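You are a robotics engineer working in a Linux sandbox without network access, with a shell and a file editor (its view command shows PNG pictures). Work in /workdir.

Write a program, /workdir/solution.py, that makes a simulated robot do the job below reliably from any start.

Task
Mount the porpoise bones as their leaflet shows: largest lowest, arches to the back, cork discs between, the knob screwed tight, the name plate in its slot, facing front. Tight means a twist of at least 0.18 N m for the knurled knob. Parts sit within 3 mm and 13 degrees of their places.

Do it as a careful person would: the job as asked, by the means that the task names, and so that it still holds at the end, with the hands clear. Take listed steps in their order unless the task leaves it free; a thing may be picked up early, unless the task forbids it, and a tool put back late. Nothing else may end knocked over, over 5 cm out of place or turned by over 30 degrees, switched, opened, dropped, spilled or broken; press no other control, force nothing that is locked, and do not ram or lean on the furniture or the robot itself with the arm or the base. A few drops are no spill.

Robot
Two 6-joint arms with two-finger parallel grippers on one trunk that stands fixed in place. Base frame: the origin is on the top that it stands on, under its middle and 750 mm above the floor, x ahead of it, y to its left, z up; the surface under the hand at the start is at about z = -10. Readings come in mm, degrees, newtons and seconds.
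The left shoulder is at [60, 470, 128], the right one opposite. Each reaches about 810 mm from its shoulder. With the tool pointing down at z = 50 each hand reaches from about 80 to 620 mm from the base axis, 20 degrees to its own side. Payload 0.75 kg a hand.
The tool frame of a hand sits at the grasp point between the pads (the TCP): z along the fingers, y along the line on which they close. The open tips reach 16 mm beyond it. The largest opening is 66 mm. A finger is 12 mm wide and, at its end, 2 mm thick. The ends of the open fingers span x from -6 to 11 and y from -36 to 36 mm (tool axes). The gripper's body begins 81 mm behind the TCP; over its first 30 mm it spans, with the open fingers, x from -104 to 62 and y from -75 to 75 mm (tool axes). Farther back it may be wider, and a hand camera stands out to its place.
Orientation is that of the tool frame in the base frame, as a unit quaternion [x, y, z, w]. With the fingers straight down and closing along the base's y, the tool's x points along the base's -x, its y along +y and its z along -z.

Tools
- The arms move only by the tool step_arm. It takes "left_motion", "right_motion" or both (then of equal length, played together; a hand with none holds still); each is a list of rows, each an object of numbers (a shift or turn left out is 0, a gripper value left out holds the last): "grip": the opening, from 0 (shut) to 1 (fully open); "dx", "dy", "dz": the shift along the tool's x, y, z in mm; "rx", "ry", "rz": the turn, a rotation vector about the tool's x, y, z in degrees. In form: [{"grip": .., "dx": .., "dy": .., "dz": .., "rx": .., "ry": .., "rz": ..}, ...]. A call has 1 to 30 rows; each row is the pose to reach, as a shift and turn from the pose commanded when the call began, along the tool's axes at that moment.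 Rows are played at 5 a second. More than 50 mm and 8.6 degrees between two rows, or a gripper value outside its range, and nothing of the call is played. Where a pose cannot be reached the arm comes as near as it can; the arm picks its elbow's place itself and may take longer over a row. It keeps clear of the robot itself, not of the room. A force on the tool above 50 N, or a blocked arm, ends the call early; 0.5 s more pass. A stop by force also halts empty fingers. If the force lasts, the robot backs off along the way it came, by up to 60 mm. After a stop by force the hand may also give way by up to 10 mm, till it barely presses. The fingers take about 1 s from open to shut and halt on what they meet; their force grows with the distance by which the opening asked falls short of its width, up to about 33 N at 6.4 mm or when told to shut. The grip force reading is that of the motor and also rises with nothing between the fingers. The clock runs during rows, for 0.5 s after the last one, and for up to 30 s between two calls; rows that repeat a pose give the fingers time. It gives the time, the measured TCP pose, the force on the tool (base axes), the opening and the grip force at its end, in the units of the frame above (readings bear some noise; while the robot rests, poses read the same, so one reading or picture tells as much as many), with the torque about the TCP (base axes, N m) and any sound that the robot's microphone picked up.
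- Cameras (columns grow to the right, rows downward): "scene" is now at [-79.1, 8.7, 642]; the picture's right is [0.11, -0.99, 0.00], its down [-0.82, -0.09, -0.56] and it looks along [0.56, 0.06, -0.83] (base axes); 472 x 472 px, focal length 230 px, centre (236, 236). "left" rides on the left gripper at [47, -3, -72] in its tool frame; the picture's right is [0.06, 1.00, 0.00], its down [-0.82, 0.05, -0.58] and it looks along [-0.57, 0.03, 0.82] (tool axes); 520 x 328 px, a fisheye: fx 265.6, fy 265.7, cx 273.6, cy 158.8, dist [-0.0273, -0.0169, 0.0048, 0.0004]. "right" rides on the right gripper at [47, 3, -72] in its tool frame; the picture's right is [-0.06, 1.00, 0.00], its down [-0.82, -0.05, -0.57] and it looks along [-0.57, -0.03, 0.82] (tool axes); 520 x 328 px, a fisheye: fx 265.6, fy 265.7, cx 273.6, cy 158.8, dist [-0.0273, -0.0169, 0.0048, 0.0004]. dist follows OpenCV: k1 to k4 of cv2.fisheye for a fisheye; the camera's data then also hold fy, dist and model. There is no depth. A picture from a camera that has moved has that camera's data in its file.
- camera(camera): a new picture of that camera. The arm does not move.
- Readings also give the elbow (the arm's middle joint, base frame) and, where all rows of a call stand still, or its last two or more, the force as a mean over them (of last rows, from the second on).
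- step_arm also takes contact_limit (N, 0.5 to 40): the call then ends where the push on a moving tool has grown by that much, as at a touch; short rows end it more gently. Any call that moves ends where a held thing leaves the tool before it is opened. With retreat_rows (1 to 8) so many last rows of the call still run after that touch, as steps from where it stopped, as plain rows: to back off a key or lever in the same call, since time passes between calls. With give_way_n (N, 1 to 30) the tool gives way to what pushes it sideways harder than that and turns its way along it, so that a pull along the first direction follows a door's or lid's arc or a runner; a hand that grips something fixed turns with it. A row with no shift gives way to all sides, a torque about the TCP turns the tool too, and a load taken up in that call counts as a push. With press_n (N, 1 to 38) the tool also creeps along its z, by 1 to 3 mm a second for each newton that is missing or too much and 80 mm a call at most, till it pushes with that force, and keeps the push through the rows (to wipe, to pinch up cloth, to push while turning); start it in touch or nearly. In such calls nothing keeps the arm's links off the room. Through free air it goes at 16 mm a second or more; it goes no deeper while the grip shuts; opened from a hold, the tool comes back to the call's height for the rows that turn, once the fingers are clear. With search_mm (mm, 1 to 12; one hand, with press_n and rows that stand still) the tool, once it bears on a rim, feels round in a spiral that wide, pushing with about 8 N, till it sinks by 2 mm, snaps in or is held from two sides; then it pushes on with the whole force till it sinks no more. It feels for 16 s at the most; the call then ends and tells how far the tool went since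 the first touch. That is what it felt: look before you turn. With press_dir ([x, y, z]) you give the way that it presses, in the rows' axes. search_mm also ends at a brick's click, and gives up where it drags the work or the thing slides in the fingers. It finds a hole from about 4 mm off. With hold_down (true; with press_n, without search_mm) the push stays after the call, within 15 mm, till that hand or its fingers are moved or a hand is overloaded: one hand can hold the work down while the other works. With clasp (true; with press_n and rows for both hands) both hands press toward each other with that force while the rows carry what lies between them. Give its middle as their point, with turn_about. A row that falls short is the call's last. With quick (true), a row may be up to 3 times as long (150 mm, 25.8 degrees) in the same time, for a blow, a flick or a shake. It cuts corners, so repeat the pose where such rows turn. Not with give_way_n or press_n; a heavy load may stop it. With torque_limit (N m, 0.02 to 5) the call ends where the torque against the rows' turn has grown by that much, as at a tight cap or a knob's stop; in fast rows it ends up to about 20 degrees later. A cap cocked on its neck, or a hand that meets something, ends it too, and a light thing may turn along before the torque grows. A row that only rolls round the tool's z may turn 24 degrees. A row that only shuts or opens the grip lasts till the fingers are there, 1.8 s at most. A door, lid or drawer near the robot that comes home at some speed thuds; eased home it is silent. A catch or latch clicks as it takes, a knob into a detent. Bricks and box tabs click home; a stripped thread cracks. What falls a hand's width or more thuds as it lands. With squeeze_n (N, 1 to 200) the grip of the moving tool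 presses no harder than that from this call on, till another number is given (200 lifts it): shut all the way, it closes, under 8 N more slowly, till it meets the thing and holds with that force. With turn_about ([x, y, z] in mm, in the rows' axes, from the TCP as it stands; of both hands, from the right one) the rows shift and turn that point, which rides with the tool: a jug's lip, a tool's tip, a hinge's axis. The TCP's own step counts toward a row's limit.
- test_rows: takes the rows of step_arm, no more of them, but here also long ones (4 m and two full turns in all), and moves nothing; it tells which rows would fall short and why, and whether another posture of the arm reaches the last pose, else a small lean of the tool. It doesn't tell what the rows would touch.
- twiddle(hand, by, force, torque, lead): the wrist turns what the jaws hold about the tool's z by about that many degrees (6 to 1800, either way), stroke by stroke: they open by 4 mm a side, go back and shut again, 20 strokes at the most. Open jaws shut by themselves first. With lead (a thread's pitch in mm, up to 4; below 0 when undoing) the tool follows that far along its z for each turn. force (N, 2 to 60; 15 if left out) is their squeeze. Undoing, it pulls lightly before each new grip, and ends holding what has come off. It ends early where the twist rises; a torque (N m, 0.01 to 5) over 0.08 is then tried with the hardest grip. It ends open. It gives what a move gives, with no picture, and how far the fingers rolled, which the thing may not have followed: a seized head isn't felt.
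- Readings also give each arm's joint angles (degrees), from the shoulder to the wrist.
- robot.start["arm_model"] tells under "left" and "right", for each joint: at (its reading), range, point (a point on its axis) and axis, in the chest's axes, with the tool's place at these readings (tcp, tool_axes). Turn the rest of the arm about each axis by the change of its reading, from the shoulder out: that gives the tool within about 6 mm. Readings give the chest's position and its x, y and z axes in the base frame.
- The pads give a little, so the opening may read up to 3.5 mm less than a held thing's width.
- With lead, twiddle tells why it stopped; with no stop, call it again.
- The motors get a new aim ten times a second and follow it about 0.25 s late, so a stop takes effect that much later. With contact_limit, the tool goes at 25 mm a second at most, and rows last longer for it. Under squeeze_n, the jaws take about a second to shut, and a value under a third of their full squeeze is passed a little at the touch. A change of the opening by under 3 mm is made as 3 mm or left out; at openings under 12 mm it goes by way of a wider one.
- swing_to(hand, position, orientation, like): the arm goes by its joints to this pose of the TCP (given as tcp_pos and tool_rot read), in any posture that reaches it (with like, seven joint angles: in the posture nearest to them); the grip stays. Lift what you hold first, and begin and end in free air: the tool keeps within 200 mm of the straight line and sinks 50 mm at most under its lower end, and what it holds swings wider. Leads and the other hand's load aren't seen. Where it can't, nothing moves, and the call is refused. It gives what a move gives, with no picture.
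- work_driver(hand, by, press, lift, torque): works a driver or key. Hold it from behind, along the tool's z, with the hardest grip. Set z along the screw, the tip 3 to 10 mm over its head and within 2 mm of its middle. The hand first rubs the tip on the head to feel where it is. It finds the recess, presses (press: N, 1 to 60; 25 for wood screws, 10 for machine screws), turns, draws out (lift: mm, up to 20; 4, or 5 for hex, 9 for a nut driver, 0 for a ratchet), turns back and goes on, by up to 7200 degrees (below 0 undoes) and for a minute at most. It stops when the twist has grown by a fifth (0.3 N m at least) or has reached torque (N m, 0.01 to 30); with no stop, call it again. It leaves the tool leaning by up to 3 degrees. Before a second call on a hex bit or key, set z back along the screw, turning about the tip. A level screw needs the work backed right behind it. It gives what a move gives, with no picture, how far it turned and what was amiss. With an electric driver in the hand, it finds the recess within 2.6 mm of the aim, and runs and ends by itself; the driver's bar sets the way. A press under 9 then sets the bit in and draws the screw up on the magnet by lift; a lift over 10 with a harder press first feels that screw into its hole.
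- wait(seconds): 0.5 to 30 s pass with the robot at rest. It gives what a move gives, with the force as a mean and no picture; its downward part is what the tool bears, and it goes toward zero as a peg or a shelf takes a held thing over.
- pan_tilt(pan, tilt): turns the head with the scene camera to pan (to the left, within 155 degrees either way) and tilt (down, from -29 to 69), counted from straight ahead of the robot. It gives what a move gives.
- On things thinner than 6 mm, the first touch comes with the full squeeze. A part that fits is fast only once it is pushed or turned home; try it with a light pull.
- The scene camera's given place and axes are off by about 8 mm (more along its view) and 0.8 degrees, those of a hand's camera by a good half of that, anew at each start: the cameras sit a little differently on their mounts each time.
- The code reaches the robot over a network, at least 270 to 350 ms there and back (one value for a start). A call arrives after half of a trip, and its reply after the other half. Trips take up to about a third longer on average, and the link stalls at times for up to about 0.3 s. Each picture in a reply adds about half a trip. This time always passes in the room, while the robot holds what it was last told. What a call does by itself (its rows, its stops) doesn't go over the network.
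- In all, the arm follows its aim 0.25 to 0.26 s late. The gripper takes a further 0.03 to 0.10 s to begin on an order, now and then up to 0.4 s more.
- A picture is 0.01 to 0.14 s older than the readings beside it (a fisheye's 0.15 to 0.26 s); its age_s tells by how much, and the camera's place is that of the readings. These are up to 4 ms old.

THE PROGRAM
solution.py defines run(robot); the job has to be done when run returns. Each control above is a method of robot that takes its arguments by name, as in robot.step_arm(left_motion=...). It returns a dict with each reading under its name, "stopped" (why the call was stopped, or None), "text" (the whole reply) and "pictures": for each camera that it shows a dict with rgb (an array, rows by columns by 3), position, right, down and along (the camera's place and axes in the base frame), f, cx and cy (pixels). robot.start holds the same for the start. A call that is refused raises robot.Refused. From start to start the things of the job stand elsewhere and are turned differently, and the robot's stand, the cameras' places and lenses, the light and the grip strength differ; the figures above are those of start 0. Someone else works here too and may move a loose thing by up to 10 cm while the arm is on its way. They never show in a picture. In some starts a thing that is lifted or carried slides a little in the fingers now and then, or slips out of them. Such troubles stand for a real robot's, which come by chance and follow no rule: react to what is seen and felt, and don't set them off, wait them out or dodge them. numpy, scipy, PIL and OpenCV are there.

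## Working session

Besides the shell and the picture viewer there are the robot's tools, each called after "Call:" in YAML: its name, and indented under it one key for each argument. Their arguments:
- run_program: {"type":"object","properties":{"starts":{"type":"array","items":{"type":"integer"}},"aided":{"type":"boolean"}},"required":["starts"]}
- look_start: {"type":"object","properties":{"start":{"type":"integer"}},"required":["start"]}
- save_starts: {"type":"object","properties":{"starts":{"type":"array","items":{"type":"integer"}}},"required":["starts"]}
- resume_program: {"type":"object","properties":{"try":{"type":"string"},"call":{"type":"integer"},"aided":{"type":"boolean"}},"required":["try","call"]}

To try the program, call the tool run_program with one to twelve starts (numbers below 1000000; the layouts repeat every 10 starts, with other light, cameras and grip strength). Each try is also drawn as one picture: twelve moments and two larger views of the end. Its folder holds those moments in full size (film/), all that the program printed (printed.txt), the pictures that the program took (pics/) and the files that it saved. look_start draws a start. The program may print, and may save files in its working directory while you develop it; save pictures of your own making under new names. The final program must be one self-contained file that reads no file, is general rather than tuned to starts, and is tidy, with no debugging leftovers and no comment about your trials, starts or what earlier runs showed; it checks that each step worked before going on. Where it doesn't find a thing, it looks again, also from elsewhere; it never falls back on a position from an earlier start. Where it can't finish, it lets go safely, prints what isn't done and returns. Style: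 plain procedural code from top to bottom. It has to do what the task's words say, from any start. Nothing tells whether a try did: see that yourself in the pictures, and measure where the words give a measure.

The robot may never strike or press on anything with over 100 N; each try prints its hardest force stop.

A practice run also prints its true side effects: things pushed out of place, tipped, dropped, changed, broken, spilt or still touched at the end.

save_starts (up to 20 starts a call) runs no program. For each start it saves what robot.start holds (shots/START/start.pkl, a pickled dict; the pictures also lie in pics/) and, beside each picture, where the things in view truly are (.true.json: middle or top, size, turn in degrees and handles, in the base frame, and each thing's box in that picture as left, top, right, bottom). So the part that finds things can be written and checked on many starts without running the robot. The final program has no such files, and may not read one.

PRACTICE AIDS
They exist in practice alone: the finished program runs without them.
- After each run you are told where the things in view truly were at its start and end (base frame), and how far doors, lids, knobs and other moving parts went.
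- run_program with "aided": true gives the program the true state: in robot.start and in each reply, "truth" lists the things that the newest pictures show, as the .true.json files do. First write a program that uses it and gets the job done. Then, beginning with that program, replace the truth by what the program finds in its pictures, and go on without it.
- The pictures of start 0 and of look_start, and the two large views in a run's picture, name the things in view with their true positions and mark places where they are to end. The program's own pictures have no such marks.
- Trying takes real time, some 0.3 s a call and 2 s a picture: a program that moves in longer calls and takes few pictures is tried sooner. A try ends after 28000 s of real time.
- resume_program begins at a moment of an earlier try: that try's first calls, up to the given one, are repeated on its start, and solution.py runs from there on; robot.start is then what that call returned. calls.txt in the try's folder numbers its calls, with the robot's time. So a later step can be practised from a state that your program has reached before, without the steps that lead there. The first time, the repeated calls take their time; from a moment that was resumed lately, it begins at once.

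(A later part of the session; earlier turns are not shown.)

```bash
cd /workdir && cat dev/parts/40_move.py dev/parts/65_things.py
```

```text
# ---------------------------------------------------------------- moving

def note(reply):
    """Keep the readings of a reply."""
    for hand in HANDS:
        arm = arms[hand]
        told = pose(reply[hand + "_tcp_pos"], Rotation.from_quat(reply[hand + "_tool_rot"]).as_rotvec(degrees=True))
        arm["q"] = solve(hand, told, np.array(reply[hand + "_joint angles"])[JOINTS])
        arm["width"], arm["twist"] = reply[hand + "_gripper_width"], -told[:3, 2] @ reply[hand + "_torque"]
    return reply


def begin(robot):
    start = robot.start
    chest = np.array(start["chest position"])
    for hand in HANDS:
        model, picture = start["arm_model"][hand], start["pictures"][hand]
        tcp = frame(chest + model["tcp"], model["tool_axes"])
        mount = inv(tcp) @ told_camera(picture)
        arms[hand] = {"at": np.array(model["at"])[JOINTS], "range": np.array(model["range"])[JOINTS],
                      "axis": unit(np.array(model["axis"])[JOINTS]), "tcp": tcp,
                      "point": np.array(model["point"])[JOINTS] + chest, "told mount": mount,
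                      "mount": mount, "offset": np.zeros(6), "trim": np.zeros(6), "held": None, "shut": False}
    note(start)
    for hand in HANDS:
        arms[hand]["aim"] = arms[hand]["q"] + lag(hand, arms[hand]["q"])[0]
    world.update({"robot": robot, "things": [], "mounted": [], "floor": 0.0, "fixed points": robot_points()})


def rest_here():
    """Command both arms to where they stand, so that their commands are known again after a stop."""
    for hand, arm in arms.items():
        arm["aim"] = arm["q"] + lag(hand, arm["q"])[0]
        arm["trim"] = np.zeros(6)
        t = read_pose(hand, arm["aim"])
        try:
            note(world["robot"].swing_to(hand=hand, position=t[:3, 3].tolist(),
                                         orientation=Rotation.from_matrix(t[:3, :3]).as_quat().tolist(),
                                         like=np.insert(arm["aim"], 2, 0).tolist()))
        except world["robot"].Refused:
            debug("REFUSED rest", hand)
            arm["aim"] = arm["q"].copy()


def play(hand, aims, grip=None, **options):
    """Command the joint postures, one row each. Raises Trouble if the robot stops short."""
    arm = arms[hand]
    for first in range(0, len(aims), 30):
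        part = aims[first:first + 30]
        steps = inv(read_pose(hand, arm["aim"])) @ read_pose(hand, part)
        rows = [dict(zip(("dx", "dy", "dz", "rx", "ry", "rz"), row.tolist()))
                for row in np.hstack([steps[:, :3, 3], turn_of(steps)]).round(5)]
        if grip is not None:
            rows = [dict(row, grip=grip) for row in rows]
        try:
            reply = note(world["robot"].step_arm(**{hand + "_motion": rows}, **options))
        except world["robot"].Refused as refusal:
            reply = {"stopped": str(refusal), "text": ""}
        arm["aim"] = part[-1]
        if reply["stopped"] or "out of reach" in reply["text"]:
            debug("stop", hand, reply["stopped"], reply.get(hand + "_torque"), reply.get(hand + "_wrist_force"))
            rest_here()
            raise Trouble((reply["stopped"] or f"a pose is out of the {hand} hand's reach").split(";")[0])


def set_opening(hand, width, squeeze=8):
    """Open or shut the fingers; returns the opening reached."""
    grip, arms[hand]["shut"] = float(np.clip(width / FULL_OPENING, 0, 1)), width == 0
    play(hand, np.tile(arms[hand]["aim"], (3, 1)), grip, squeeze_n=squeeze)
    return arms[hand]["width"]


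def spaced(hand, corners, step):
    """Postures along straight joint moves through the corners, about step mm apart at the tool."""
    path = [corners[0][None]]
    for a, b in zip(corners, corners[1:]):
        tools = read_pose(hand, np.linspace(a, b, 9))
        moves = gap(tools[:-1], tools[1:])
        longest = max(np.linalg.norm(moves[:, :3], axis=1).max(), 5 * np.linalg.norm(moves[:, 3:], axis=1).max())
        path.append(np.linspace(a, b, 2 + int(8 * longest / step))[1:])
    return np.vstack(path)


def follow(hand, corners, step, push=(0, 0, 0), **options):
    """Move through the postures, leading each joint by its droop, its friction and the push."""
    arm = arms[hand]
    path = spaced(hand, [arm["q"]] + list(corners), step)
    if len(path) > 3:
        path = np.insert(path, [1, -1], [0.6 * path[0] + 0.4 * path[1], 0.4 * path[-2] + 0.6 * path[-1]], axis=0)
    way = np.diff(path, axis=0)
    way[-1] = path[-1] - path[max(-4, -len(path))]
    droop, friction = lag(hand, path[1:])
    lead = droop + arm["trim"] + friction * np.clip(way / 0.06, -1, 1) + wind_up(hand, path[1:], push)
    play(hand, spaced(hand, [arm["aim"], *(path[1:] + lead)], 42)[1:], **options)


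def bear(hand, force, rows=5):
    """Let the fingertips, where they are, come to push with the force (N, base axes)."""
    arm = arms[hand]
    aim = arm["q"] + lag(hand, arm["q"])[0] + arm["trim"] + wind_up(hand, arm["q"], force)
    play(hand, np.linspace(arm["aim"], aim, rows + 1)[1:])


def settle(hand, goal, tolerance=0.8):
    """In free air, aim again and again until the tool is at the goal."""
    arm, q = arms[hand], posture(hand, goal)
    if q is None:
        raise Trouble(f"the {hand} hand cannot reach its place")
    for attempt in range(10):
        error = gap(tool_pose(hand), goal)
        if np.linalg.norm(error[:3]) < tolerance * (1 + attempt / 6) and np.linalg.norm(error[3:]) < 0.8:
            break
        follow(hand, [q], 12)
        arm["trim"] = np.clip(arm["trim"] + 0.35 * (q - arm["q"]), -0.5, 0.5)


def glide(hand, tools, step, **options):
    """Move the tool through the poses."""
    corners = [posture(hand, tool) for tool in tools]
    if any(q is None for q in corners):
        raise Trouble(f"the {hand} hand cannot reach its place")
    follow(hand, corners, step, **options)


def slide(hand, goal, step=10, **options):
    """Move the tool in a straight line; returns the shift by which it falls short."""
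    start = tool_pose(hand)
    move = gap(start, goal)
    shares = np.linspace(0, 1, 2 + int(max(np.linalg.norm(move[:3]) / 15, np.linalg.norm(move[3:]) / 6)))[1:, None]
    tools = pose(turn=move[3:] * shares) @ start
    tools[:, :3, 3] = start[:3, 3] + move[:3] * shares
    glide(hand, tools, step, **options)
    return goal[:3, 3] - tool_pose(hand)[:3, 3]


def home(hand):
    return tool_at((170, 400 * SIDE[hand], 270), -30 * SIDE[hand], 20)


def detour(hand, q, height, back):
    """A posture like q with the tool at least that high and drawn back toward the shoulder."""
    t = tool_pose(hand, q)
    t[2, 3] = max(t[2, 3], height)
    inward = unit((arms[hand]["point"][0] - t[:3, 3]) * [1, 1, 0])
    for extra in (0, 25, 50, 100):
        found = posture(hand, pose(inward * (back + extra)) @ t)
        if found is not None:
            return found
    return q


def travel(hand, goal):
    """Move to the goal by the first of several ways that keeps well clear of all things."""
    arm, end = arms[hand], posture(hand, goal)
    if end is None:
        raise Trouble(f"the {hand} hand cannot reach its place")
    start, points = arm["q"], obstacles()
    ways = [[]]
    for back in (0, 70, 140):
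        for height in (80, 140, 210, 280):
            a, b = detour(hand, start, height, back), detour(hand, end, height, back)
            first, last = detour(hand, start, 80, 0), detour(hand, end, 80, 0)
            ways += [[a], [b], [a, b], [first, a, b, last]]
    ways += [[detour(hand, start, height, back), posture(hand, home(hand)), detour(hand, end, height, back)]
             for height in (140, 280) for back in (0, 70)]
    at_ends = path_room(hand, np.array([start, end]), points, arm["width"])
    best, best_way = -np.inf, None
    for way in ways:
        path = spaced(hand, [start] + way + [end], 14)
        steps = np.arange(len(path))
        wanted = np.minimum(20, np.minimum(at_ends[0] - 3 + steps, at_ends[1] - 3 + steps[::-1]))
        spare = (path_room(hand, path, points, arm["width"]) - np.maximum(wanted, 1))[1:].min()
        if spare > best:
            best, best_way = spare, way
        if best >= 0:
            break
    if best < -10:
        raise Trouble(f"the {hand} hand has no free way")
    arm["trim"] *= 0.5
    follow(hand, best_way + [end], 32)
    if np.linalg.norm(gap(tool_pose(hand), goal)[:3]) > 20:
        rest_here()
        raise Trouble(f"the {hand} hand did not get to its place")


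def other_hand(hand):
    return HANDS[hand == HANDS[0]]


def make_way(hand):
    """Send the other hand home, out of this one's way."""
    other = other_hand(hand)
    if np.linalg.norm(gap(tool_pose(other), home(other))[:3]) > 30:
        travel(other, home(other))


# ---------------------------------------------------------------- the things of the job

def new_thing(name, placed, points, **more):
    thing = {"name": name, "pose": placed, "points": points, "up": UP, **more}
    world["things"].append(thing)
    return thing


def new_stand(placed, scale):
    block = grid(np.linspace(-62, 52, 15), np.linspace(-60, 60, 15), [0])
    foot = np.vstack([grid([-66, 56], np.linspace(-63, 63, 15), [-12]), grid(np.linspace(-66, 56, 15), [-63, 63], [-12])])
    holder = grid([-58, -50, -42], np.linspace(-41, 41, 12), [SLOT_TOP])
    rod = np.vstack([grid([-3.8, 3.8], [-3.8, 3.8], np.arange(12, ROD_TIP - 14, 4)),
                     ring(2, ROD_TIP - 6, 4), ring(2, ROD_TIP, 4), ring(13, COLLAR_TOP, 12)])
    return new_thing("stand", placed, scale * np.vstack([block, foot, holder, rod]), shape=stand_edges,
                     sizes=np.array([scale, COLLAR_TOP * scale]))


def new_bone(placed, scale, rank):
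    radius, height, span, spine = bone_sizes(scale, rank)
    wings = grid(np.array([-1, 0, 1]) * (7 - 0.47 * rank) * scale + 1,
                 np.linspace(radius, span, 8)[:, None] * [-1, 1], [8 * scale - height])
    back = grid(np.linspace(radius + 9, spine, 8), [0], scale * (0.82 * rank - np.array([10.2, 20.4])))
    arch = np.linspace([radius - 1, 8, 0], [radius + 11, 1, 0], 4) + UP * scale * (0.82 * rank - 13)
    points = [ring(radius, z) for z in (0, -height / 2, -height)] + [wings, back, arch, arch * [1, -1, 1]]
    return new_thing(f"bone {rank + 1}", placed, np.vstack(points), kind="bone", shape=bone_edges,
                     sizes=np.array([scale, rank]), width=2 * radius, height=height, depth=11 - 0.5 * rank)


def new_disc(placed, scale, number):
    return new_thing(f"cork disc {number}", placed, scale * np.vstack([ring(12.15, 0), ring(12.15, -4.8)]), kind="disc",
                     shape=disc_edges, sizes=np.array([scale]), width=24.3 * scale, height=4.8 * scale,
                     depth=4.8 * scale + 2.5)


def new_knob(placed, scale):
    points = np.vstack([ring(12.13, 0), ring(12.13, -13.7), ring(7.5, -20, 12)])
    return new_thing("knob", placed, scale * points, kind="knob", shape=knob_edges, sizes=np.array([scale]),
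                     width=24.3 * scale, height=20 * scale, depth=13 * scale)


def new_plate(placed, scale):
    return new_thing("name plate", placed, scale * grid([-2, 2], np.linspace(-32.8, 32.8, 12), [0, -13.5, -27]),
                     kind="plate", shape=plate_edges, sizes=np.array([scale, SLOT_TOP * scale, 1]), width=4 * scale,
                     height=27 * scale, depth=14 * scale)


def up_of(t):
    """The direction, along one of the pose's own axes, that points most nearly up."""
    return np.sign(t[2, :3]) * (np.arange(3) == np.abs(t[2, :3]).argmax())


def lean_of(t):
    return math.degrees(math.acos(min(1.0, t[2, :3] @ up_of(t))))


def righting(up):
    """The least turn that makes a direction point up."""
    return pose(turn=Rotation.align_vectors([UP], [up])[0].as_rotvec(degrees=True))


def levelled(t):
    return pose(t[:3, 3]) @ righting(t[:3, :3] @ up_of(t)) @ pose(-t[:3, 3]) @ t


def rests_level(part, placed):
    """Whether the pose leans by no more than the pictures can tell for such a part."""
    return lean_of(placed) < {"bone": 2.6, "plate": 5}.get(part["kind"], 9)


def at_rest(part, up):
    """The part's pose on the board, over the base's origin, with its direction up pointing upward."""
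    return raised(righting(up), world["floor"] - (part["points"] @ up).min())


def middle_of(part):
    return apply(part["pose"], part["points"].mean(0))


def on_rail(disc):
    height = disc["pose"][2, 3] - disc["height"] - world["floor"]
    return abs(height - RAIL_TOP * disc["sizes"][0]) < 4 and rests_level(disc, disc["pose"])


def in_a_slot(plate):
    """Whether the plate stands with its foot in the stand's slot or in that of its holder."""
    slots = [thing["pose"] for thing in world["things"] if thing["name"] == "holder"] + [in_slot(plate)]
    return up_of(plate["pose"])[2] > 0 and any(
        (np.abs(apply(inv(slot), middle_of(plate))[:2]) < [6, 30]).all() for slot in slots)


def looseness(part, placed, shift, lean, turn):
    """The spread for a fit from the pose placed; a round part shows no turn about its axis."""
    turns = np.where(up_of(placed), turn, lean) * [1, 1, part["kind"] not in ROUND]
    return [shift] * 3 + turns.tolist()


def measure(part, views, shift, lean, turn, any_edge=0.0):
    """Correct a resting part's pose from the pictures; False if they do not show it there."""
    shape, sizes, placed = part["shape"], part["sizes"], part["pose"]
    any_edge = 0.4 if part["kind"] == "plate" else any_edge
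    placed, _, share = fit(shape, placed, sizes, looseness(part, placed, shift, lean, turn), views,
                           search=int(np.clip(4 * shift, 4, 14)), any_edge=any_edge)
    if lean and rests_level(part, placed):
        placed, _, share = fit(shape, levelled(placed), sizes, looseness(part, placed, 0.7, 0, 1), views,
                               search=4, any_edge=any_edge)
    debug("measure", part["name"], len(views), gap(part["pose"], placed), share, views=views, placed=placed, thing=part)
    if share > 0.52:
        part["pose"] = placed
    return share > 0.52


def in_fingers(hand, part):
    """Whether the shut fingers stand as far apart as the part is wide."""
    return abs(arms[hand]["width"] - part["width"] + 1) < min(4, part["width"] / 2.2)


def measure_held(hand, view, shift=0.3):
    """Correct the place of the held part between the fingers."""
    arm = arms[hand]
    part, fits = arm["held"], []
    for *slack, search in ((shift, shift, shift, 4), (2.5, 6, 5, 14)):
        spread = looseness(part, pose(), *slack)
        if part["kind"] == "plate":
            pinched = np.abs(part["in hand"][1, :3]).round()
            spread = np.maximum(0.3, np.append(1 - pinched, 1.5 * pinched) * spread)
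        fits.append(fit(part["shape"], part["in hand"], part["sizes"], spread, [view], [arm["mount"]], search, 0.4))
    placed, _, share = fits[int(fits[1][2] > max(fits[0][2] + 0.1, 0.55))]
    debug("held", part["name"], gap(part["in hand"], placed), fits[0][2], fits[1][2], views=[view], placed=tool_pose(hand, view["q"]) @ placed, thing=part)
    if share < (0.25 if part["kind"] == "plate" else 0.45) or not in_fingers(hand, part):
        raise Trouble(f"the {part['name']} is not between the fingers as it should be")
    part["in hand"] = placed


def move_stand(placed):
    """Note that the stand, with all that it carries, is now at this pose."""
    stand = world["stand"]
    for part in world["mounted"]:
        part["pose"] = placed @ inv(stand["pose"]) @ part["pose"]
    stand["pose"] = placed


def measure_stand(views, shift=1.5, turn=1.5, any_edge=0.0):
    """Follow the stand on the board; False if the pictures do not show it there."""
    stand = world["stand"]
    placed, _, share = fit(stand_edges, stand["pose"], stand["sizes"], [shift, shift, 0, 0, 0, turn], views,
                           search=int(np.clip(5 * shift, 4, 14)), any_edge=any_edge)
    debug("stand", gap(stand["pose"], placed), share, views=views, placed=placed, thing=stand)
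    if share > 0.35:
        move_stand(placed)
    return share > 0.35


def is_free(hand, goal, opening, margin, points):
    """Whether the hand can stand at the goal with that much room round it."""
    q = posture(hand, goal)
    return q is not None and path_room(hand, q[None], points, opening)[0] >= margin


def peek(hand, point, stances):
    """A list with a picture of the point from the first free stance (heading, pitch, distance), if any."""
    points = obstacles()
    for yaw, pitch, distance in stances:
        goal = tool_at(point, yaw, pitch) @ pose((0.25 * distance, 0, -distance))
        if is_free(hand, goal, arms[hand]["width"], 12, points):
            travel(hand, goal)
            return [look(hand)]
    return []


def natural(hand, point):
    """The heading at which the arm reaches a point most easily."""
    return heading(point - arms[hand]["point"][0])


def nearer_hand(point):
    """The hand on the point's side of the stand."""
    return HANDS[int(point[1] < on_rod(0)[1, 3] + 20)]


def on_rod(top, yaw=0.0):
    """The pose of a part on the rod with its top face at that height over the stand's block."""
    return world["stand"]["pose"] @ pose(UP * top, UP * yaw)


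def near_rod(part):
    return part["pose"] is not None and np.linalg.norm((inv(on_rod(0)) @ part["pose"])[:2, 3]) < 10


def tip_height():
    return ROD_TIP * world["stand"]["sizes"][0]


def yaw_of(tool):
    """The heading along which a tool points, or would point if it were pitched up."""
    return heading(tool[:3, 1]) - 90


def look_at_stand(hand, stances):
    """Pictures of the rod from stances given as height, heading toward the middle, pitch and distance."""
    yaw, views = heading(world["stand"]["pose"][:3, 0]), []
    for height, turn, pitch, distance in stances:
        views += peek(hand, on_rod(height)[:3, 3], [(yaw - SIDE[hand] * (turn + more), pitch, distance + far)
                                                    for far in (0, 30, 60) for more in (0, 15, -15, 30, -30)])
    return views


def study_stand(views):
    """Measure the stand closely with both hands, from low down and from by the rod's tip."""
    stand, high = world["stand"], tip_height() - 20
    for hand in HANDS:
        make_way(hand)
        views = views + look_at_stand(hand, [(10, 20, 25, 110), (10, 80, 30, 110), (high, 80, 30, 60), (high, 25, 30, 60)])
    placed, _, share = fit(stand_edges, stand["pose"], stand["sizes"], [1, 1, 1, 0.2, 0.2, 0.5, 0.01], views, search=4)
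    debug("study stand", gap(stand["pose"], placed), share)
    if share < 0.35:
        raise Trouble("the stand is not where it was")
    move_stand(placed)
```

```bash
cd /workdir && cat dev/parts/67_find.py dev/parts/90_run.py
```

```text
# ---------------------------------------------------------------- finding the things

CELL = 1.5                                                           # mm per pixel of a bird's-eye map
MAP_X, MAP_Y = np.arange(30, 640, CELL), np.arange(-500, 500, CELL)


def surface_points(views, matches):
    """Where the matched rays meet, for those that meet well and have neighbours."""
    cameras = np.array([camera_of(view) for view in views])[matches[:, :2].astype(int)]
    a, b = (np.einsum("nij,nj->ni", cameras[:, k, :3, :3], matches[:, 2 + 3 * k:5 + 3 * k]) for k in (0, 1))
    base, normal = cameras[:, 1, :3, 3] - cameras[:, 0, :3, 3], np.cross(a, b)
    sine = np.linalg.norm(normal, axis=1) + 1e-9
    reach = (np.cross(base, b) * normal).sum(1) / sine ** 2
    good = (sine > 0.2) & (reach > 100) & (np.abs((base * normal).sum(1)) / sine < 0.004 * reach)
    points = (cameras[:, 0, :3, 3] + reach[:, None] * a)[good]
    points = points[(points[:, 0] > 100) & (points[:, 0] < 800) & (np.abs(points[:, 1]) < 450) & (points[:, 2] > -50)]
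    return points[cKDTree(points).query(points, 3)[0][:, 2] < 12]


def leaflet_points(points):
    """Points all over the leaflet's face: the largest steep plane that rises from the board."""
    points, rng, best = points[points[:, 2] > world["floor"] + 40], np.random.default_rng(0), []
    for _ in range(300 if len(points) > 20 else 0):
        a, b, c = points[rng.choice(len(points), 3, replace=False)]
        normal = unit(np.cross(b - a, c - a) + 1e-9)
        near = points[np.abs((points - a) @ normal) < 4]
        if abs(normal[2]) < 0.6 and len(near) > len(best):
            best = near
    if len(best) < 20:
        return points
    middle = best.mean(0)
    normal = np.linalg.svd(best - middle, full_matrices=False)[2][2]
    across = unit(np.cross(UP, normal))
    slope = np.cross(normal, across) / np.cross(normal, across)[2]
    first, last = np.percentile((best - middle) @ across, [0.5, 99.5])
    spots = grid(np.arange(first - 45, last + 55, 12), np.arange(world["floor"], best[:, 2].max() + 25, 12), [0])
    return middle + spots[:, :1] * across + (spots[:, 1:2] - middle[2]) * slope


def birds_eye(views, height):
    """The level plane at that height as most of the steep pictures show it."""
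    points, layers = grid(MAP_X, MAP_Y, [height]).astype(np.float32).reshape(len(MAP_X), -1, 3), []
    count = np.zeros(points.shape[:2], int)
    for view in views:
        camera = camera_of(view)
        sight = points - camera[:3, 3].astype(np.float32)
        uv = pixels(view, sight @ camera[:3, :3].astype(np.float32))
        shown = (sample(clear_part(view), uv, cv2.INTER_NEAREST) > 0) & (
            np.hypot(sight[..., 0], sight[..., 1]) < -1.1 * sight[..., 2])
        layers.append(np.where(shown[..., None], sample(view["rgb"], uv), 255).astype(np.uint8))
        count += shown
    return np.take_along_axis(np.sort(layers, 0), (np.maximum(count - 1, 0) // 2)[None, ..., None], 0)[0]


def edge_map(maps, level, contrast, direction):
    """How plainly the bird's-eye map at a level shows an edge of that contrast and direction."""
    if level not in maps:
        maps[level] = cv2.GaussianBlur(birds_eye(maps["views"], level).astype(np.float32), (0, 0), 0.9)
    if (level, contrast, direction) not in maps:
        slope = np.stack(np.gradient(maps[level] @ np.float32(contrast)), -1)
        size = np.linalg.norm(slope, axis=-1) + 1e-6
        agree = np.maximum(slope @ np.float32(flat(direction)[:2]) / size, 0) ** 3
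        maps[level, contrast, direction] = np.pad(100 * agree * size / (size + 3), 80).astype(np.uint8)
    return maps[level, contrast, direction]


def likely_places(maps, shape, sizes, rest, yaws, count):
    """The scores and poses at which the shape, shifted and turned on the level from the pose rest, suits the maps."""
    edges = moved(shape(np.array(sizes), apply(inv(rest), [1, 1, 2000])), rest)
    edges = edges[(edges[:, 9] > 0.3) & (np.abs(edges[:, 5] - edges[:, 2]) < 0.5 + 0.3 * np.linalg.norm(
        edges[:, 3:5] - edges[:, :2], axis=1)) & (edges[:, 2] < 100)]
    levels = np.round(edges[:, 2] / 5) * 5
    best = np.zeros((len(MAP_X), len(MAP_Y)), np.uint16)
    best_yaw = np.zeros(best.shape)
    for yaw in yaws:
        a, b = (apply(pose(turn=UP * yaw), edges[:, k:k + 3]) for k in (0, 3))
        left = unit(np.cross(UP, b - a))
        cells = np.round(((a + b) / 2 - left * edges[:, 10:]) / CELL).astype(int) + 80
        score = np.zeros_like(best)
        for (i, j, _), level, edge, normal in zip(cells, levels, edges, left):
            shown = edge_map(maps, level, tuple(edge[6:9]), round(heading(normal) / 30) % 12 * 30)
            score += shown[i:i + len(MAP_X), j:j + len(MAP_Y)]
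        best_yaw[score > best], best = yaw, np.maximum(best, score)
    peaks = np.argwhere(best == ndimage.maximum_filter(best, 15))
    peaks = peaks[np.argsort(best[tuple(peaks.T)])[::-1][:count]]
    return [(best[i, j] / len(edges), pose((MAP_X[i], MAP_Y[j], 0), UP * best_yaw[i, j]) @ rest) for i, j in peaks]


def views_on(views, point, count=14):
    """The nearest pictures that show the point from above."""
    ranked = []
    for view in views:
        camera = camera_of(view)
        uv = pixels(view, apply(inv(camera), point + ring(15, 0, 6)))
        sight = camera[:3, 3] - point
        if sample(clear_part(view), uv[None], cv2.INTER_NEAREST).all() and unit(sight)[2] > 0.5:
            ranked.append((np.linalg.norm(sight), view))
    return [view for _, view in sorted(ranked, key=lambda pair: pair[0])[:count]]


def find_stand(maps, scales, tops, hidden):
    """The stand's pose and scale, or None if the maps do not show it."""
    guesses = [(score, placed, scale) for scale in scales for top in tops
               for score, placed in likely_places(maps, stand_edges, [scale, 0], pose(UP * top), range(-40, 41, 4), 2)]
    fits = [fit(stand_edges, placed, np.array([scale, hidden]), [2.5, 2.5, 4, 0, 0, 2, 0.03 * (len(scales) > 1)],
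                views_on(maps["views"], placed[:3, 3], 20))
            for _, placed, scale in sorted(guesses, key=lambda guess: -guess[0])[:3]]
    placed, sizes, share = max(fits, key=lambda found: found[2])
    debug("find stand", placed[:3, 3], sizes[0], share)
    return (placed, sizes[0]) if share > 0.45 else None


def ways_to_lie(part):
    """The poses in which the part can rest, each with the turns that look different."""
    upright, on_side = at_rest(part, UP), at_rest(part, np.array([1, 0, 0]))
    if part["kind"] == "bone":
        return [(raised(upright, -1.5), range(0, 360, 8))]
    if part["kind"] == "plate":
        return [(rest, range(-90, 90, 5)) for rest in (upright, raised(on_side, 2), at_rest(part, np.array([0, 1, 0])))]
    ways = [(raised(upright, height * part["sizes"][0]), [0]) for height in (0, RAIL_TOP, -BOARD_TOP)]
    return ways + [(on_side, range(0, 360, 15)), (at_rest(part, -UP), [0])] * (part["kind"] == "knob")


def has_room(part, placed, others):
    """Whether the part can lie there without being in the stand's block or in the middle of one of the other parts."""
    middle = middle_of(dict(part, pose=placed))
    x, y, z = apply(inv(on_rod(0)), middle) / part["sizes"][0]
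    in_stand = math.hypot(x, y) < 16 or (-66 < x < 56 and abs(y) < 64 and z < (SLOT_TOP if x < -42 and abs(y) < 40 else 0))
    return not in_stand and all(np.linalg.norm(middle_of(other) - middle) > 16 for other in others)


def find_part(part, maps, last=()):
    """Find a part on the bird's-eye maps or at its last pose; False if it does not show."""
    kind, shape, sizes = part["kind"], part["shape"], part["sizes"]
    others = [other for other in world["things"] if "kind" in other and other is not part and other["pose"] is not None]
    guesses = [guess for rest, yaws in ways_to_lie(part) for guess in [
        guess for guess in likely_places(maps, shape, sizes, rest, yaws, 20) if has_room(part, guess[1], others)][:5]]
    best, part["pose"] = 0.66 if kind == "plate" else 0.55, None
    for placed in [*last, *(guess for _, guess in sorted(guesses, key=lambda guess: -guess[0]))]:
        views = views_on(maps["views"], placed[:3, 3])
        for lean, ranks in ((9, 0), (4, 0.6)):
            spread = looseness(part, placed, 2.5, lean, 5) + [0, ranks] * (kind == "bone")
            placed, found, share = fit(shape, placed, sizes, spread, views, any_edge=0.4 * (kind == "plate"))
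        LOG.setdefault("tried", []).append((part["name"], placed, share))  # DEBUG
        if share > best and abs(found[-1] - sizes[-1]) < 0.45 and has_room(part, placed, others):
            best, part["pose"] = share, levelled(placed) if rests_level(part, placed) else placed
        if best > (0.7 if kind in ("bone", "disc") else 0.85):
            break
    part["read"] = False
    debug("find", part["name"], best, *([] if part["pose"] is None else [part["pose"][:3, 3], heading(part["pose"][:3, 0]), up_of(part["pose"]), lean_of(part["pose"])]))
    return part["pose"] is not None


# Where the left hand takes its pictures of the whole board: x, y, z, heading toward the middle, pitch.
OUTLOOKS = [(150, 330, 270, 0, -10), (280, 330, 260, 10, -10), (400, 350, 285, 80, 0), (300, 200, 275, 20, 0),
            (230, 90, 275, 0, 0), (140, 140, 275, 20, -5), (180, 160, 280, 100, 10), (220, 120, 290, 70, 35),
            (280, 80, 300, 45, 35), (210, 40, 290, 10, 15), (200, 280, 280, 45, 20), (200, 250, 230, 60, 50),
            (160, 230, 220, -20, 25), (160, 260, 130, 10, 30), (190, 280, 130, 45, 35), (280, 300, 130, 80, 30),
            (250, 280, 130, 120, 0), (250, 280, 130, 50, 0), (250, 280, 130, -20, 0), (160, 260, 200, 0, -15)]


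def sweep_board(turn):
    """Pictures of the whole board by both hands, with their headings changed by turn."""
    views = []
    for hand in HANDS:
        make_way(hand)
        set_opening(hand, FULL_OPENING)
        for x, y, z, yaw, pitch in OUTLOOKS:
            goal = tool_at((x, SIDE[hand] * y, z), -SIDE[hand] * (yaw + turn), pitch)
            if is_free(hand, goal, FULL_OPENING, 15, obstacles()):
                travel(hand, goal)
                views.append(look(hand))
    return views


def study(part):
    """Measure a part that has been found anew from close by and from three sides; False if it does not show."""
    place, views = middle_of(part), []
    hand = nearer_hand(place)
    make_way(hand)
    for yaw in natural(hand, place) + np.array([-55, 0, 55]):
        views += peek(hand, place, [(yaw + more, pitch, far) for far in (70, 100, 140, 180)
                                    for pitch in (25, 10, -5) for more in (0, 20, -20)])
    if part["kind"] == "plate":
        part["sizes"][1] = SLOT_TOP * part["sizes"][0] * in_a_slot(part)
    return measure(part, views, 3, 8, 5) and measure(part, views, 1, 3, 2)


def search(hand, part):
    """Look for a lost part round the place where it was last seen, then all over the board; False if in vain."""
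    views, last = [], [] if part["pose"] is None else [part["pose"]]
    if part["kind"] == "plate":
        part["sizes"][1:] = 0
    set_opening(hand, FULL_OPENING)
    if last:
        place, part["pose"] = np.append(middle_of(part)[:2], world["floor"] + 10), None
        yaw = natural(hand, place)
        for ahead, aside, turn in ((0, 0, 0), (-50, 50, -40), (50, 50, -25), (70, 0, 0),
                                   (50, -50, 25), (-50, -50, 40), (-80, 0, 0)):
            views += peek(hand, place + ahead * flat(yaw) + aside * flat(yaw + 90),
                          [(yaw + turn, pitch, far) for far in (130, 170, 220, 260) for pitch in (-10, 0, 10, 20)])
    for turn in (None, 0, 20):
        if turn is not None:
            views = sweep_board(turn)
        LOG.setdefault("searches", []).append((part["name"], views))  # DEBUG
        if views and find_part(part, {"views": views}, last) and study(part):
            return True
        part["pose"] = None
    return False


def check_stand(hand):
    """See where the stand is now; if it has left its place, look for it all over the board."""
    stand = world["stand"]
    make_way(hand)
    set_opening(hand, FULL_OPENING)
    views = look_at_stand(hand, [(10, 20, 25, 130), (10, 80, 30, 130)])
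    fits = [fit(stand_edges, on_rod(0, turn), stand["sizes"], [4, 4, 0, 0, 0, 4], views, search=18)
            for turn in (0, -10, -20, 10)]
    placed, _, share = max(fits, key=lambda found: found[2])
    if share > 0.4:
        move_stand(placed)
    if measure_stand(views, 1, 1):
        return
    for turn in (0, 20):
        views = sweep_board(turn)
        found = find_stand({"views": views}, stand["sizes"][:1], [stand["pose"][2, 3]], stand["sizes"][1])
        if found:
            move_stand(found[0])
            return study_stand(views)
    raise Trouble("the stand was not found")


def note_rests(discs, plate):
    """Note the rail under the discs and the plate's holder, to keep clear of them."""
    scale = plate["sizes"][0]
    row = np.array([disc["pose"][:3, 3] for disc in discs if disc["pose"] is not None and on_rail(disc)])
    if len(row) > 1:
        along = np.linalg.svd(row - row.mean(0))[2][0]
        reach = (row - row.mean(0)) @ along
        new_thing("rail", pose(row.mean(0), UP * heading(along)),
                  grid(np.arange(reach.min() - 28, reach.max() + 30, 4), scale * np.array([-5.5, 5.5]), [-4.8 * scale]))
    if plate["pose"] is not None:
        new_thing("holder", plate["pose"], scale * grid([-8, 8], np.arange(-41, 42, 4), [-19]))


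def survey():
    """Calibrate the arms and find all things. Returns the parts in the order of their mounting."""
    for hand in HANDS:
        follow(hand, [arms[hand]["q"] + [0, -6, 0, 0, 0, 0], posture(hand, home(hand))], 32)
    rest_here()
    views, found = [], None
    for turn in (0, 20, -20):
        fresh = sweep_board(turn)
        views += fresh
        LOG["survey"] = views  # DEBUG
        matches, maps = matched_rays(views), {"views": fresh}
        calibrate(views, matches)
        found = find_stand(maps, (0.92, 0.98, 1.04, 1.10, 1.16), (10, 20, 30), 0)
        if found:
            break
    else:
        raise Trouble("the stand was not found")
    placed, scale = found
    world["stand"], world["floor"] = new_stand(placed, scale), placed[2, 3] + BOARD_TOP * scale
    new_thing("leaflet", pose(), leaflet_points(surface_points(views, matches)))
    bones = [new_bone(None, scale, rank) for rank in range(6)]
    discs = [new_disc(None, scale, number) for number in range(1, 6)]
    knob, plate = new_knob(None, scale), new_plate(None, scale)
    for part in bones + [knob] + discs + [plate]:
        find_part(part, maps)
    note_rests(discs, plate)
    study_stand(fresh)
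    return bones[:1] + [part for pair in zip(discs, bones[1:]) for part in pair] + [knob, plate]


# ---------------------------------------------------------------- the job

def free_hand(hand):
    """Set down what the hand still holds, open it and draw it back."""
    arm = arms[hand]
    part = arm["held"]
    if part and in_fingers(hand, part):
        placed = tool_pose(hand) @ part["in hand"]
        clear = on_rod(tip_height() + part["height"])[2, 3] - placed[2, 3] if near_rod(dict(part, pose=placed)) else 0
        slide(hand, raised(tool_pose(hand), max(0, clear + 15)), 6)
        places = free_places(hand, part, inv(part["in hand"]))
        if not places:
            raise Trouble(f"there is no place to set the {part['name']} down")
        set_down(hand, places[0][1])
    elif np.linalg.norm(gap(tool_pose(hand), home(hand))[:3]) > 30:
        if part:
            part["pose"], arm["held"] = tool_pose(hand) @ part["in hand"], None
        set_opening(hand, arm["width"] + 12 * arm["shut"])
        draw_back(hand, 30)


def recover(part):
    """After a failed step, free the hands and see where the stand and the part are now; False if the part is lost."""
    for hand in HANDS:
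        free_hand(hand)
    hand = nearer_hand((on_rod(0) if part["pose"] is None else part["pose"])[:3, 3])
    threaded = near_rod(part)
    check_stand(hand)
    return (threaded and seat_on_rod(hand, part)) or search(hand, part)


def mount(part):
    """Mount one part, trying again after troubles; False if it cannot be done."""
    for attempt in range(10):
        try:
            if (attempt or part["pose"] is None) and not recover(part):
                debug("LOST"); checkpoint("trouble")  # DEBUG
                print(f"{part['name']}: not found")
                break
            checkpoint(part["name"])  # DEBUG
            {"knob": mount_knob, "plate": mount_plate}.get(part["kind"], mount_on_rod)(part)
            return True
        except Trouble as trouble:
            debug("TROUBLE", trouble); checkpoint("trouble")  # DEBUG
            if "forced" in str(trouble): continue  # DEBUG
            print(LOG["calls"], end=" ")  # DEBUG
            print(f"{part['name']}: {trouble}")
    return False


def finish():
    """Leave both hands empty and clear of the work."""
    for hand in HANDS:
        try:
            free_hand(hand)
            travel(hand, home(hand))
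        except Trouble as trouble:
            print(trouble)


def run(robot):
    begin(robot)
    try:
        parts = survey()
    except Trouble as trouble:
        print(f"Nothing is mounted: {trouble}")
        return finish()
    undone = []
    for part in parts:
        world["parts"] = parts[[p["name"] for p in parts].index(part["name"]):]  # DEBUG
        if (undone and part["kind"] != "plate") or not mount(part):
            undone.append(part["name"])
    finish()
    print("Not done: " + ", ".join(undone) if undone else "All parts are mounted.")
```

```bash
cd /workdir && cat dev/parts/70_pick.py
```

```text
# ---------------------------------------------------------------- taking a part

def grasp_of(part, yaw, pitch, along=0.0):
    """The tool's pose in the part's axes, with the fingers' lowest corner at the part's grip depth."""
    x = 3 + 0.075 * np.clip(pitch, -30, 30)
    below = 4 * math.cos(math.radians(pitch)) + (5.5 - abs(x - 3)) * abs(math.sin(math.radians(pitch)))
    return tool_at((0, along, below - part["depth"]), yaw, pitch) @ pose((-x, 0, -12))


def backed(tool, distance):
    return tool @ pose((0, 0, -distance))


def strain(hand, tool):
    """How awkward a tool pose is for the arm; infinite where it cannot be reached."""
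    q = posture(hand, tool)
    if q is None:
        return np.inf
    spare = min(100 - abs(q[3]), np.abs(arms[hand]["range"] - q[:, None]).min())
    terms = q[3] / 45, max(0, 35 - q[4]) / 8, max(0, 55 - q[2]) / 9, q[5] / 120, max(0, 14 - spare) / 2.5
    return sum(term ** 2 for term in terms)


def taking_cost(hand, part, grasp, points):
    """How hard it is for the hand to take the part so, among the points; infinite where it cannot."""
    tool, opening = part["pose"] @ grasp, part["width"] + 16
    bottom = apply(part["pose"], part["points"])[:, 2].min() - max(0, part["depth"] - part["height"])
    tips, body = (apply(tool, block_corners(blocks))[:, 2].min() for blocks in np.split(hand_blocks(opening), [1]))
    cost = strain(hand, tool) if tips > bottom - 0.8 and body > max(bottom, world["floor"]) + 5 else np.inf
    if cost < np.inf:
        cost += strain(hand, backed(tool, 45)) + strain(hand, raised(tool, 40))
        above = points[points[:, 2] > bottom + 1]
        free = min(room(t, width, above) for width in (part["width"], opening) for t in (tool, backed(tool, 20)))
        clear = is_free(hand, backed(tool, 45), opening, 8, points)
        cost += max(0, 6 - free) ** 2 if free > 1.5 and clear else np.inf
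    return cost / 3


def release_height(hand, part, grasp, yaw):
    """How far down the rod the hand can take the part: the height of the part's top."""
    points, top = obstacles(part), seat_of(part) + max(0, part["depth"] - part["height"] + 1.5)
    while top < tip_height():
        tool = on_rod(top, yaw) @ grasp
        if posture(hand, tool) is not None and room(tool, part["width"] + 10, points[points[:, 2] > tool[2, 3]]) > 4:
            break
        top += 2
    return top


def threading_cost(hand, part, grasp, yaw):
    cost = sum(strain(hand, on_rod(tip_height() + part["height"] + more, yaw) @ grasp) for more in (25, -30)) / 2
    if cost < np.inf:
        low = release_height(hand, part, grasp, yaw)
        cost += ((low - seat_of(part)) / 12) ** 2 + strain(hand, on_rod(low, yaw) @ grasp) / 2
    return cost


def grasp_yaws(part):
    """Headings, in the part's axes, from which the fingers can close on it."""
    return {"bone": (45, 135, -45, -135), "plate": (90, -90)}.get(part["kind"], range(0, 360, 15))


def threading_plan(part):
    """The cost, the hand, the grasp and the part's turn on the rod that suit best."""
    points, plans = obstacles(part), [(np.inf, None, None, 0)]
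    for hand in HANDS:
        easy = wrap(natural(hand, on_rod(0)[:3, 3]) - heading(on_rod(0)[:3, 0]))
        for pitch in (30, 35, 40, 22, 15):
            for yaw in grasp_yaws(part):
                grasp, turn = grasp_of(part, yaw, pitch), 0 if part["kind"] == "bone" else easy - yaw
                cost = taking_cost(hand, part, grasp, points) + abs(pitch - 30) / 10
                if cost < min(plan[0] for plan in plans):
                    plans.append((cost + threading_cost(hand, part, grasp, turn), hand, grasp, turn))
    return min(plans, key=lambda plan: plan[0])


def take(hand, part, grasp):
    """Look at the part closely, grip it and lift it."""
    arm, place = arms[hand], middle_of(part)
    debug("take", part["name"], hand, yaw_of(part["pose"] @ grasp), np.degrees(np.arcsin(-(part["pose"] @ grasp)[2, 0])))
    make_way(hand)
    set_opening(hand, min(FULL_OPENING, max(48, part["width"] + 24)))
    yaw = yaw_of(part["pose"] @ grasp)
    sides, far = ((55, -55, 115, -115), 80) if part["kind"] == "plate" else ((0, 70, -70), 60)
    views = peek(hand, place, [(yaw + SIDE[hand] * side + turn, pitch, far + more) for more in (0, 40) for side in sides
                               for pitch in (0, 10, 20, 30, -10) for turn in (0, 25, -25)])
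    travel(hand, backed(part["pose"] @ grasp, 45))
    views.append(look(hand))
    if not measure(part, views, 3, 4, 5):
        raise Trouble(f"the {part['name']} is not where it was")
    set_opening(hand, part["width"] + 16)
    settle(hand, backed(part["pose"] @ grasp, 16), 1.5)
    views.append(look(hand))
    if not measure(part, views, 1, 1, 1) or not measure(dict(part), views[-1:], 0.5, 0, 0, 0.4):
        raise Trouble(f"the {part['name']} is not where it was")
    slide(hand, part["pose"] @ grasp)
    settle(hand, part["pose"] @ grasp, 0.8)
    in_hand = inv(tool_pose(hand)) @ part["pose"]
    debug("before closing", gap(inv(grasp), in_hand))
    set_opening(hand, 0, 30 if part["kind"] == "plate" else 10)
    if not in_fingers(hand, part):
        raise Trouble(f"the fingers missed the {part['name']}")
    in_hand[1, 3] -= apply(in_hand, grasp[:3, 3] if part["kind"] == "plate" else 0 * UP)[1]
    part["pose"], part["in hand"], arm["held"] = None, in_hand, part
    if part["kind"] == "plate":
        part["sizes"][1:] = 0
    else:
        measure_held(hand, look(hand), 0.7)
    slide(hand, raised(tool_pose(hand), 35))
    measure_held(hand, look(hand))


def let_go(hand):
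    """Open the fingers and draw back."""
    arm = arms[hand]
    part, arm["held"] = arm["held"], None
    part["pose"] = tool_pose(hand) @ part["in hand"]
    set_opening(hand, arm["width"] + 13)
    draw_back(hand, 30)


def draw_back(hand, distance):
    """Draw the hand back along its fingers; where it cannot go that way, toward its shoulder."""
    tool = tool_pose(hand)
    inward = -flat(natural(hand, tool[:3, 3]))
    for goal in [pose(inward * back) @ backed(tool, far) for far in (distance, distance / 2) for back in (0, 15, 40, -15)]:
        if posture(hand, goal) is not None:
            slide(hand, goal)
            return


def free_places(hand, part, grasp):
    """Costs and poses on the board beside the stand where the hand can set the part down, the best first.
    Upright bones and the upright plate are best set down as they are to stand on the stand."""
    points, places, front = obstacles(part), [], heading(on_rod(0)[:3, 0])
    tree = cKDTree(points[:, :2])
    rest = raised(at_rest(part, part["up"]), max(0, part["depth"] - part["height"] + 0.4))
    aligned = part["kind"] not in ROUND and part["up"][2] > 0
    for radius in (135, 160, 185, 210):
        for angle in np.multiply.outer([1, -1], [60, 75, 90, 105, 120]).ravel():
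            shift = (on_rod(0)[:3, 3] + flat(front + angle) * radius) * [1, 1, 0]
            ways = []
            for turn in range(-180, 180, 45):
                placed = pose(shift, UP * (front + turn)) @ rest
                free = tree.query(apply(placed, part["points"])[:, :2])[0].min()
                cost = taking_cost(hand, dict(part, pose=placed), grasp, points) if free > 8 else np.inf
                if cost < np.inf:
                    ways.append((cost + 30 / free + (angle * SIDE[hand] < 0) + aligned * abs(turn) / 5, placed))
            places += sorted(ways, key=lambda way: way[0])[:1]
    return sorted(places, key=lambda place: place[0])


def set_down(hand, placed):
    grasp = inv(arms[hand]["held"]["in hand"])
    travel(hand, raised(placed, 25) @ grasp)
    settle(hand, raised(placed, 5) @ grasp, 1.5)
    slide(hand, raised(placed, -1.5) @ grasp, 3)
    let_go(hand)


def restage(part, plan, present_cost):
    """Move a part that lies awkwardly to where its plan costs less; False if there is no such way."""
    points = obstacles(part)
    grasps = [(taking_cost(hand, part, grasp_of(part, yaw, pitch), points) + abs(pitch) / 10, hand, yaw, pitch)
              for hand in HANDS for pitch in (0, 15, -15, 30) for yaw in grasp_yaws(part)]
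    ways = []
    for cost, hand, yaw, pitch in sorted(grasps)[:5]:
        grasp = grasp_of(part, yaw, pitch)
        for more, placed in free_places(hand, part, grasp)[:12] if cost < np.inf and len(ways) < 3 else ():
            later = plan(dict(part, pose=placed))[0]
            if later < min(present_cost - 5, 25):
                ways.append((cost + more + 2 * later, hand, grasp, placed))
    if ways:
        _, hand, grasp, placed = min(ways, key=lambda way: way[0])
        take(hand, part, grasp)
        set_down(hand, placed)
    return bool(ways)


def tipping_grasps(part):
    """Grasps from over an edge by which a fallen part can be tipped a quarter turn toward upright,
    each with the part's direction that is up after it."""
    up, size = up_of(part["pose"]), np.ptp(part["points"], axis=0)
    if part["kind"] == "plate" and not up[1]:
        sides = np.array([[0, 1, 0], [0, -1, 0]])
    else:
        sides = flat([0, 90, 180, 270]).round() if up[2] else [UP]
    pad = np.maximum(np.maximum(size / 2 - 12.5, 7.3 - size / 2), 0)
    grasps = []
    for side in sides:
        for closing in (np.cross(up, side), np.cross(side, up)):
            along = -unit(up + side)
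            grasp = frame((up + side) * pad - UP * size / 2, [np.cross(closing, along), closing, along])
            grasps.append((grasp @ pose((-3, 0, -12)), side))
    return grasps


def tip_up(part):
    """Tip a fallen part a quarter turn toward upright; False if no hand can."""
    points, ways = obstacles(part), []
    for grasp, up in tipping_grasps(part):
        tipped = dict(part, up=up, width=np.ptp(part["points"] @ grasp[:3, 1]))
        for hand in HANDS:
            cost = taking_cost(hand, tipped, grasp, points)
            for more, placed in free_places(hand, tipped, grasp)[:1] if cost < np.inf else ():
                ways.append((cost + more, hand, grasp, tipped, placed))
    debug("tip up", [(round(way[0]), way[1]) for way in ways])
    if ways:
        _, hand, grasp, tipped, placed = min(ways, key=lambda way: way[0])
        part.update(tipped)
        take(hand, part, grasp)
        set_down(hand, placed)
    return bool(ways)


def drag_clear(part):
    """Draw a part that no hand can grip out into the open, with the shut fingertips on its top."""
    points, body, up = obstacles(part), apply(part["pose"], part["points"]), up_of(part["pose"])
    tree, height = cKDTree(points[:, :2]), np.ptp(part["points"] @ up)
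    way = max(40 * flat(np.arange(0, 360, 20)),
              key=lambda way: sum(tree.query((body + share * way)[:, :2])[0].min() for share in (0.3, 0.6, 1)))
    first = middle_of(part) + UP * height / 2
    last = np.append((first + way)[:2], world["floor"] + height)
    stances = [(strain(hand, tool_at(first, natural(hand, first) + turn, pitch)) + abs(pitch) / 10, hand, turn, pitch)
               for hand in HANDS for turn in (0, 45, -45, 90, -90) for pitch in (0, 15, -15, 30)]
    for _, hand, turn, pitch in sorted(stances):
        start, end = (pose(top) @ grasp_of({"depth": 1}, natural(hand, first) + turn, pitch) for top in (first, last))
        if all(is_free(hand, raised(tool, more), 0, 3, points) for tool in (start, end) for more in (5, 30)):
            debug("drag", hand, first, way)
            make_way(hand)
            set_opening(hand, 0)
            travel(hand, raised(start, 25))
            settle(hand, raised(start, 8), 1.5)
            slide(hand, start, 3, push=-1.5 * UP)
            slide(hand, end, 4, push=-1.5 * UP)
            slide(hand, raised(end, 30))
            part["pose"] = pose(last - first) @ part["pose"]
            if not search(hand, part):
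                raise Trouble(f"the {part['name']} is not where it was drawn to")
            return
    raise Trouble(f"no hand can get at the {part['name']}")


def planned(part, plan):
    """What the plan chooses for the part, once that stands upright where a hand can take it well."""
    for _ in range(6):
        if part["kind"] == "disc":
            part["depth"] = part["height"] + (2.5 if on_rail(part) else -0.3)
        if part["kind"] == "plate" and not part["read"] and not up_of(part["pose"])[0]:
            read_plate(part)
        if up_of(part["pose"])[2] < 1:
            if not tip_up(part):
                drag_clear(part)
            continue
        cost, *choice = plan(part)
        debug("plan", part["name"], cost, choice[0], choice[2:])
        if cost < 15 or not restage(part, plan, cost):
            if cost < 60:
                return choice
            drag_clear(part)
    raise Trouble(f"no hand can bring the {part['name']} to its place")


# ---------------------------------------------------------------- threading a part on the rod

def wiggle(hand, part):
    """Turn the held part to and fro round the place where it has caught, with light taps downward."""
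    grasp = inv(part["in hand"])
    placed, turn = tool_pose(hand) @ part["in hand"], 3 if part["kind"] == "bone" else 8
    glide(hand, [placed @ pose(0.8 * flat(angle) + UP * height, UP * turn * math.cos(math.radians(2 * angle))) @ grasp
                 for angle in (0, 90, 180, 270) for height in (1, -3)], 6)


def lower_on_rod(hand, part, grasp, low):
    """Lower the held part step by step till its top is that low or it sticks; returns the height reached."""
    over, wiggles = tip_height() + part["height"], 0
    for top in [over - depth for depth in (6, 12, 17, 21, 25, 30, 42, 60, 85, 115) if over - depth > low + 3] + [low]:
        step, slack = (5, 4.5) if top > over - 35 else (10, 6)
        short = -slide(hand, on_rod(top) @ grasp, step)[2]
        debug("  down", round(over - top), gap(pose(tool_pose(hand)[:3, 3]), on_rod(top) @ grasp)[:3])
        while short > slack and top + short < over - 8 and wiggles < 3:
            wiggle(hand, part)
            short, wiggles = -slide(hand, on_rod(top) @ grasp, 3)[2], wiggles + 1
            debug("  wiggled", gap(pose(tool_pose(hand)[:3, 3]), on_rod(top) @ grasp)[:3])
        if short > slack:
            break
    return top + short


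def sight_rod(hand):
    """See how the held part sits in the fingers and where the rod is under it, if need be from farther back."""
    tool, view = tool_pose(hand), look(hand)
    measure_held(hand, view)
    if not measure_stand([view], 0.5, 0) and not measure_stand([view], 1.5, 1.5, 0.4):
        slide(hand, pose(10 * UP - 45 * flat(yaw_of(tool))) @ tool)
        if not measure_stand([look(hand)], 1, 0, 0.4):
            raise Trouble("the stand is not where it was")
        slide(hand, tool)


def thread(hand, part, turn):
    """Lower the held part over the rod, as far as the hand can go."""
    over = tip_height() + part["height"]
    caught = over - (25 if part["kind"] == "bone" else 11) * part["sizes"][0]
    travel(hand, on_rod(over + 20, turn) @ inv(part["in hand"]))
    for x, y, more in ((0, 0, 0), (0, 0, 0), (1, 0, 2), (-1, 0, -2), (0, 1, -1), (0, -1, 1)):
        sight_rod(hand)
        grasp = pose((x, y, 0), UP * (turn + more)) @ inv(part["in hand"])
        settle(hand, on_rod(over + 3) @ grasp)
        low = release_height(hand, part, inv(part["in hand"]), turn)
        top = lower_on_rod(hand, part, grasp, low)
        if top < max(caught, low + 3):
            return
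        debug("stalled", views=[look(hand)], placed=tool_pose(hand) @ part["in hand"], thing=part)
        slide(hand, raised(tool_pose(hand), over + 14 - top), 6)
    raise Trouble(f"the {part['name']} does not go over the rod")


def seat_of(part):
    """The height of the part's top when it lies on the parts mounted so far."""
    return world["stand"]["sizes"][1] + part["height"]


def shows_on_rod(hand, part):
    """Look whether the part is on the rod at its seat; the knob may stand higher."""
    loose = part["kind"] == "knob"
    part["pose"], yaw = on_rod(seat_of(part) + 3 * loose), yaw_of(tool_pose(hand))
    views = [look(hand)] + peek(hand, on_rod(0.6 * seat_of(part))[:3, 3], [
        (yaw + more, pitch, far) for far in (110, 140, 170) for pitch in (30, 40) for more in (0, 15, -15)])
    measure_stand(views)
    seat = on_rod(seat_of(part) + 3 * loose)
    spread = [0.5, 0.5, 3 if loose else 1.2, 0, 0, 3 * (part["kind"] == "bone")]
    placed, _, share = fit(part["shape"], seat, part["sizes"], spread, views, search=8 if loose else 5,
                           any_edge=0.4 * loose)
    debug("seat", gap(seat, placed), share, views=views, placed=placed, thing=part)
    part["pose"] = placed if loose else seat
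    return share > (0.4 if part["kind"] == "bone" else 0.52) and (loose or abs(gap(seat, placed)[2]) < 2.7)


def stroke_down(hand, part):
    """Run the fingertips down both sides of the rod, to bring down a part that hangs on it."""
    scale, points = part["sizes"][0], obstacles(part)
    opening, top = 13 * scale + 3, max(tip_height() - 6, seat_of(part) + 12)
    for turn, pitch in [(turn, pitch) for pitch in (48, 54, 42) for turn in (90, 60, 30)]:
        tools = [on_rod(height) @ tool_at(0 * UP, -SIDE[hand] * turn, pitch) @ pose((-8.5, 0, -16))
                 for height in np.linspace(top, seat_of(part) + 1, 8)]
        if all(is_free(hand, tool, opening, 2, points) for tool in [backed(tools[0], 30)] + tools):
            travel(hand, backed(tools[0], 30))
            set_opening(hand, opening)
            settle(hand, backed(tools[0], 20))
            for tool in tools:
                short = slide(hand, tool, 7)
                debug("  stroke down", short)
                if short[2] < -6:
                    break
            slide(hand, raised(tool_pose(hand), 3))
            draw_back(hand, 35)
            set_opening(hand, FULL_OPENING)
            return


def seat_on_rod(hand, part):
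    """See that the part lies at its seat, with a stroke down the rod if it does not; False if that is no help."""
    if shows_on_rod(hand, part):
        return True
    if part["kind"] != "knob":
        stroke_down(hand, part)
    return shows_on_rod(hand, part)


def mount_on_rod(part):
    """Thread a bone or a disc on the rod, unless it has been found to lie there already."""
    if not near_rod(part):
        hand, grasp, turn = planned(part, threading_plan)
        take(hand, part, grasp)
        thread(hand, part, turn)
        let_go(hand)
        if not seat_on_rod(hand, part):
            raise Trouble(f"the {part['name']} does not lie on the part below")
    world["stand"]["sizes"][1] = seat_of(part)
    world["mounted"].append(part)
```

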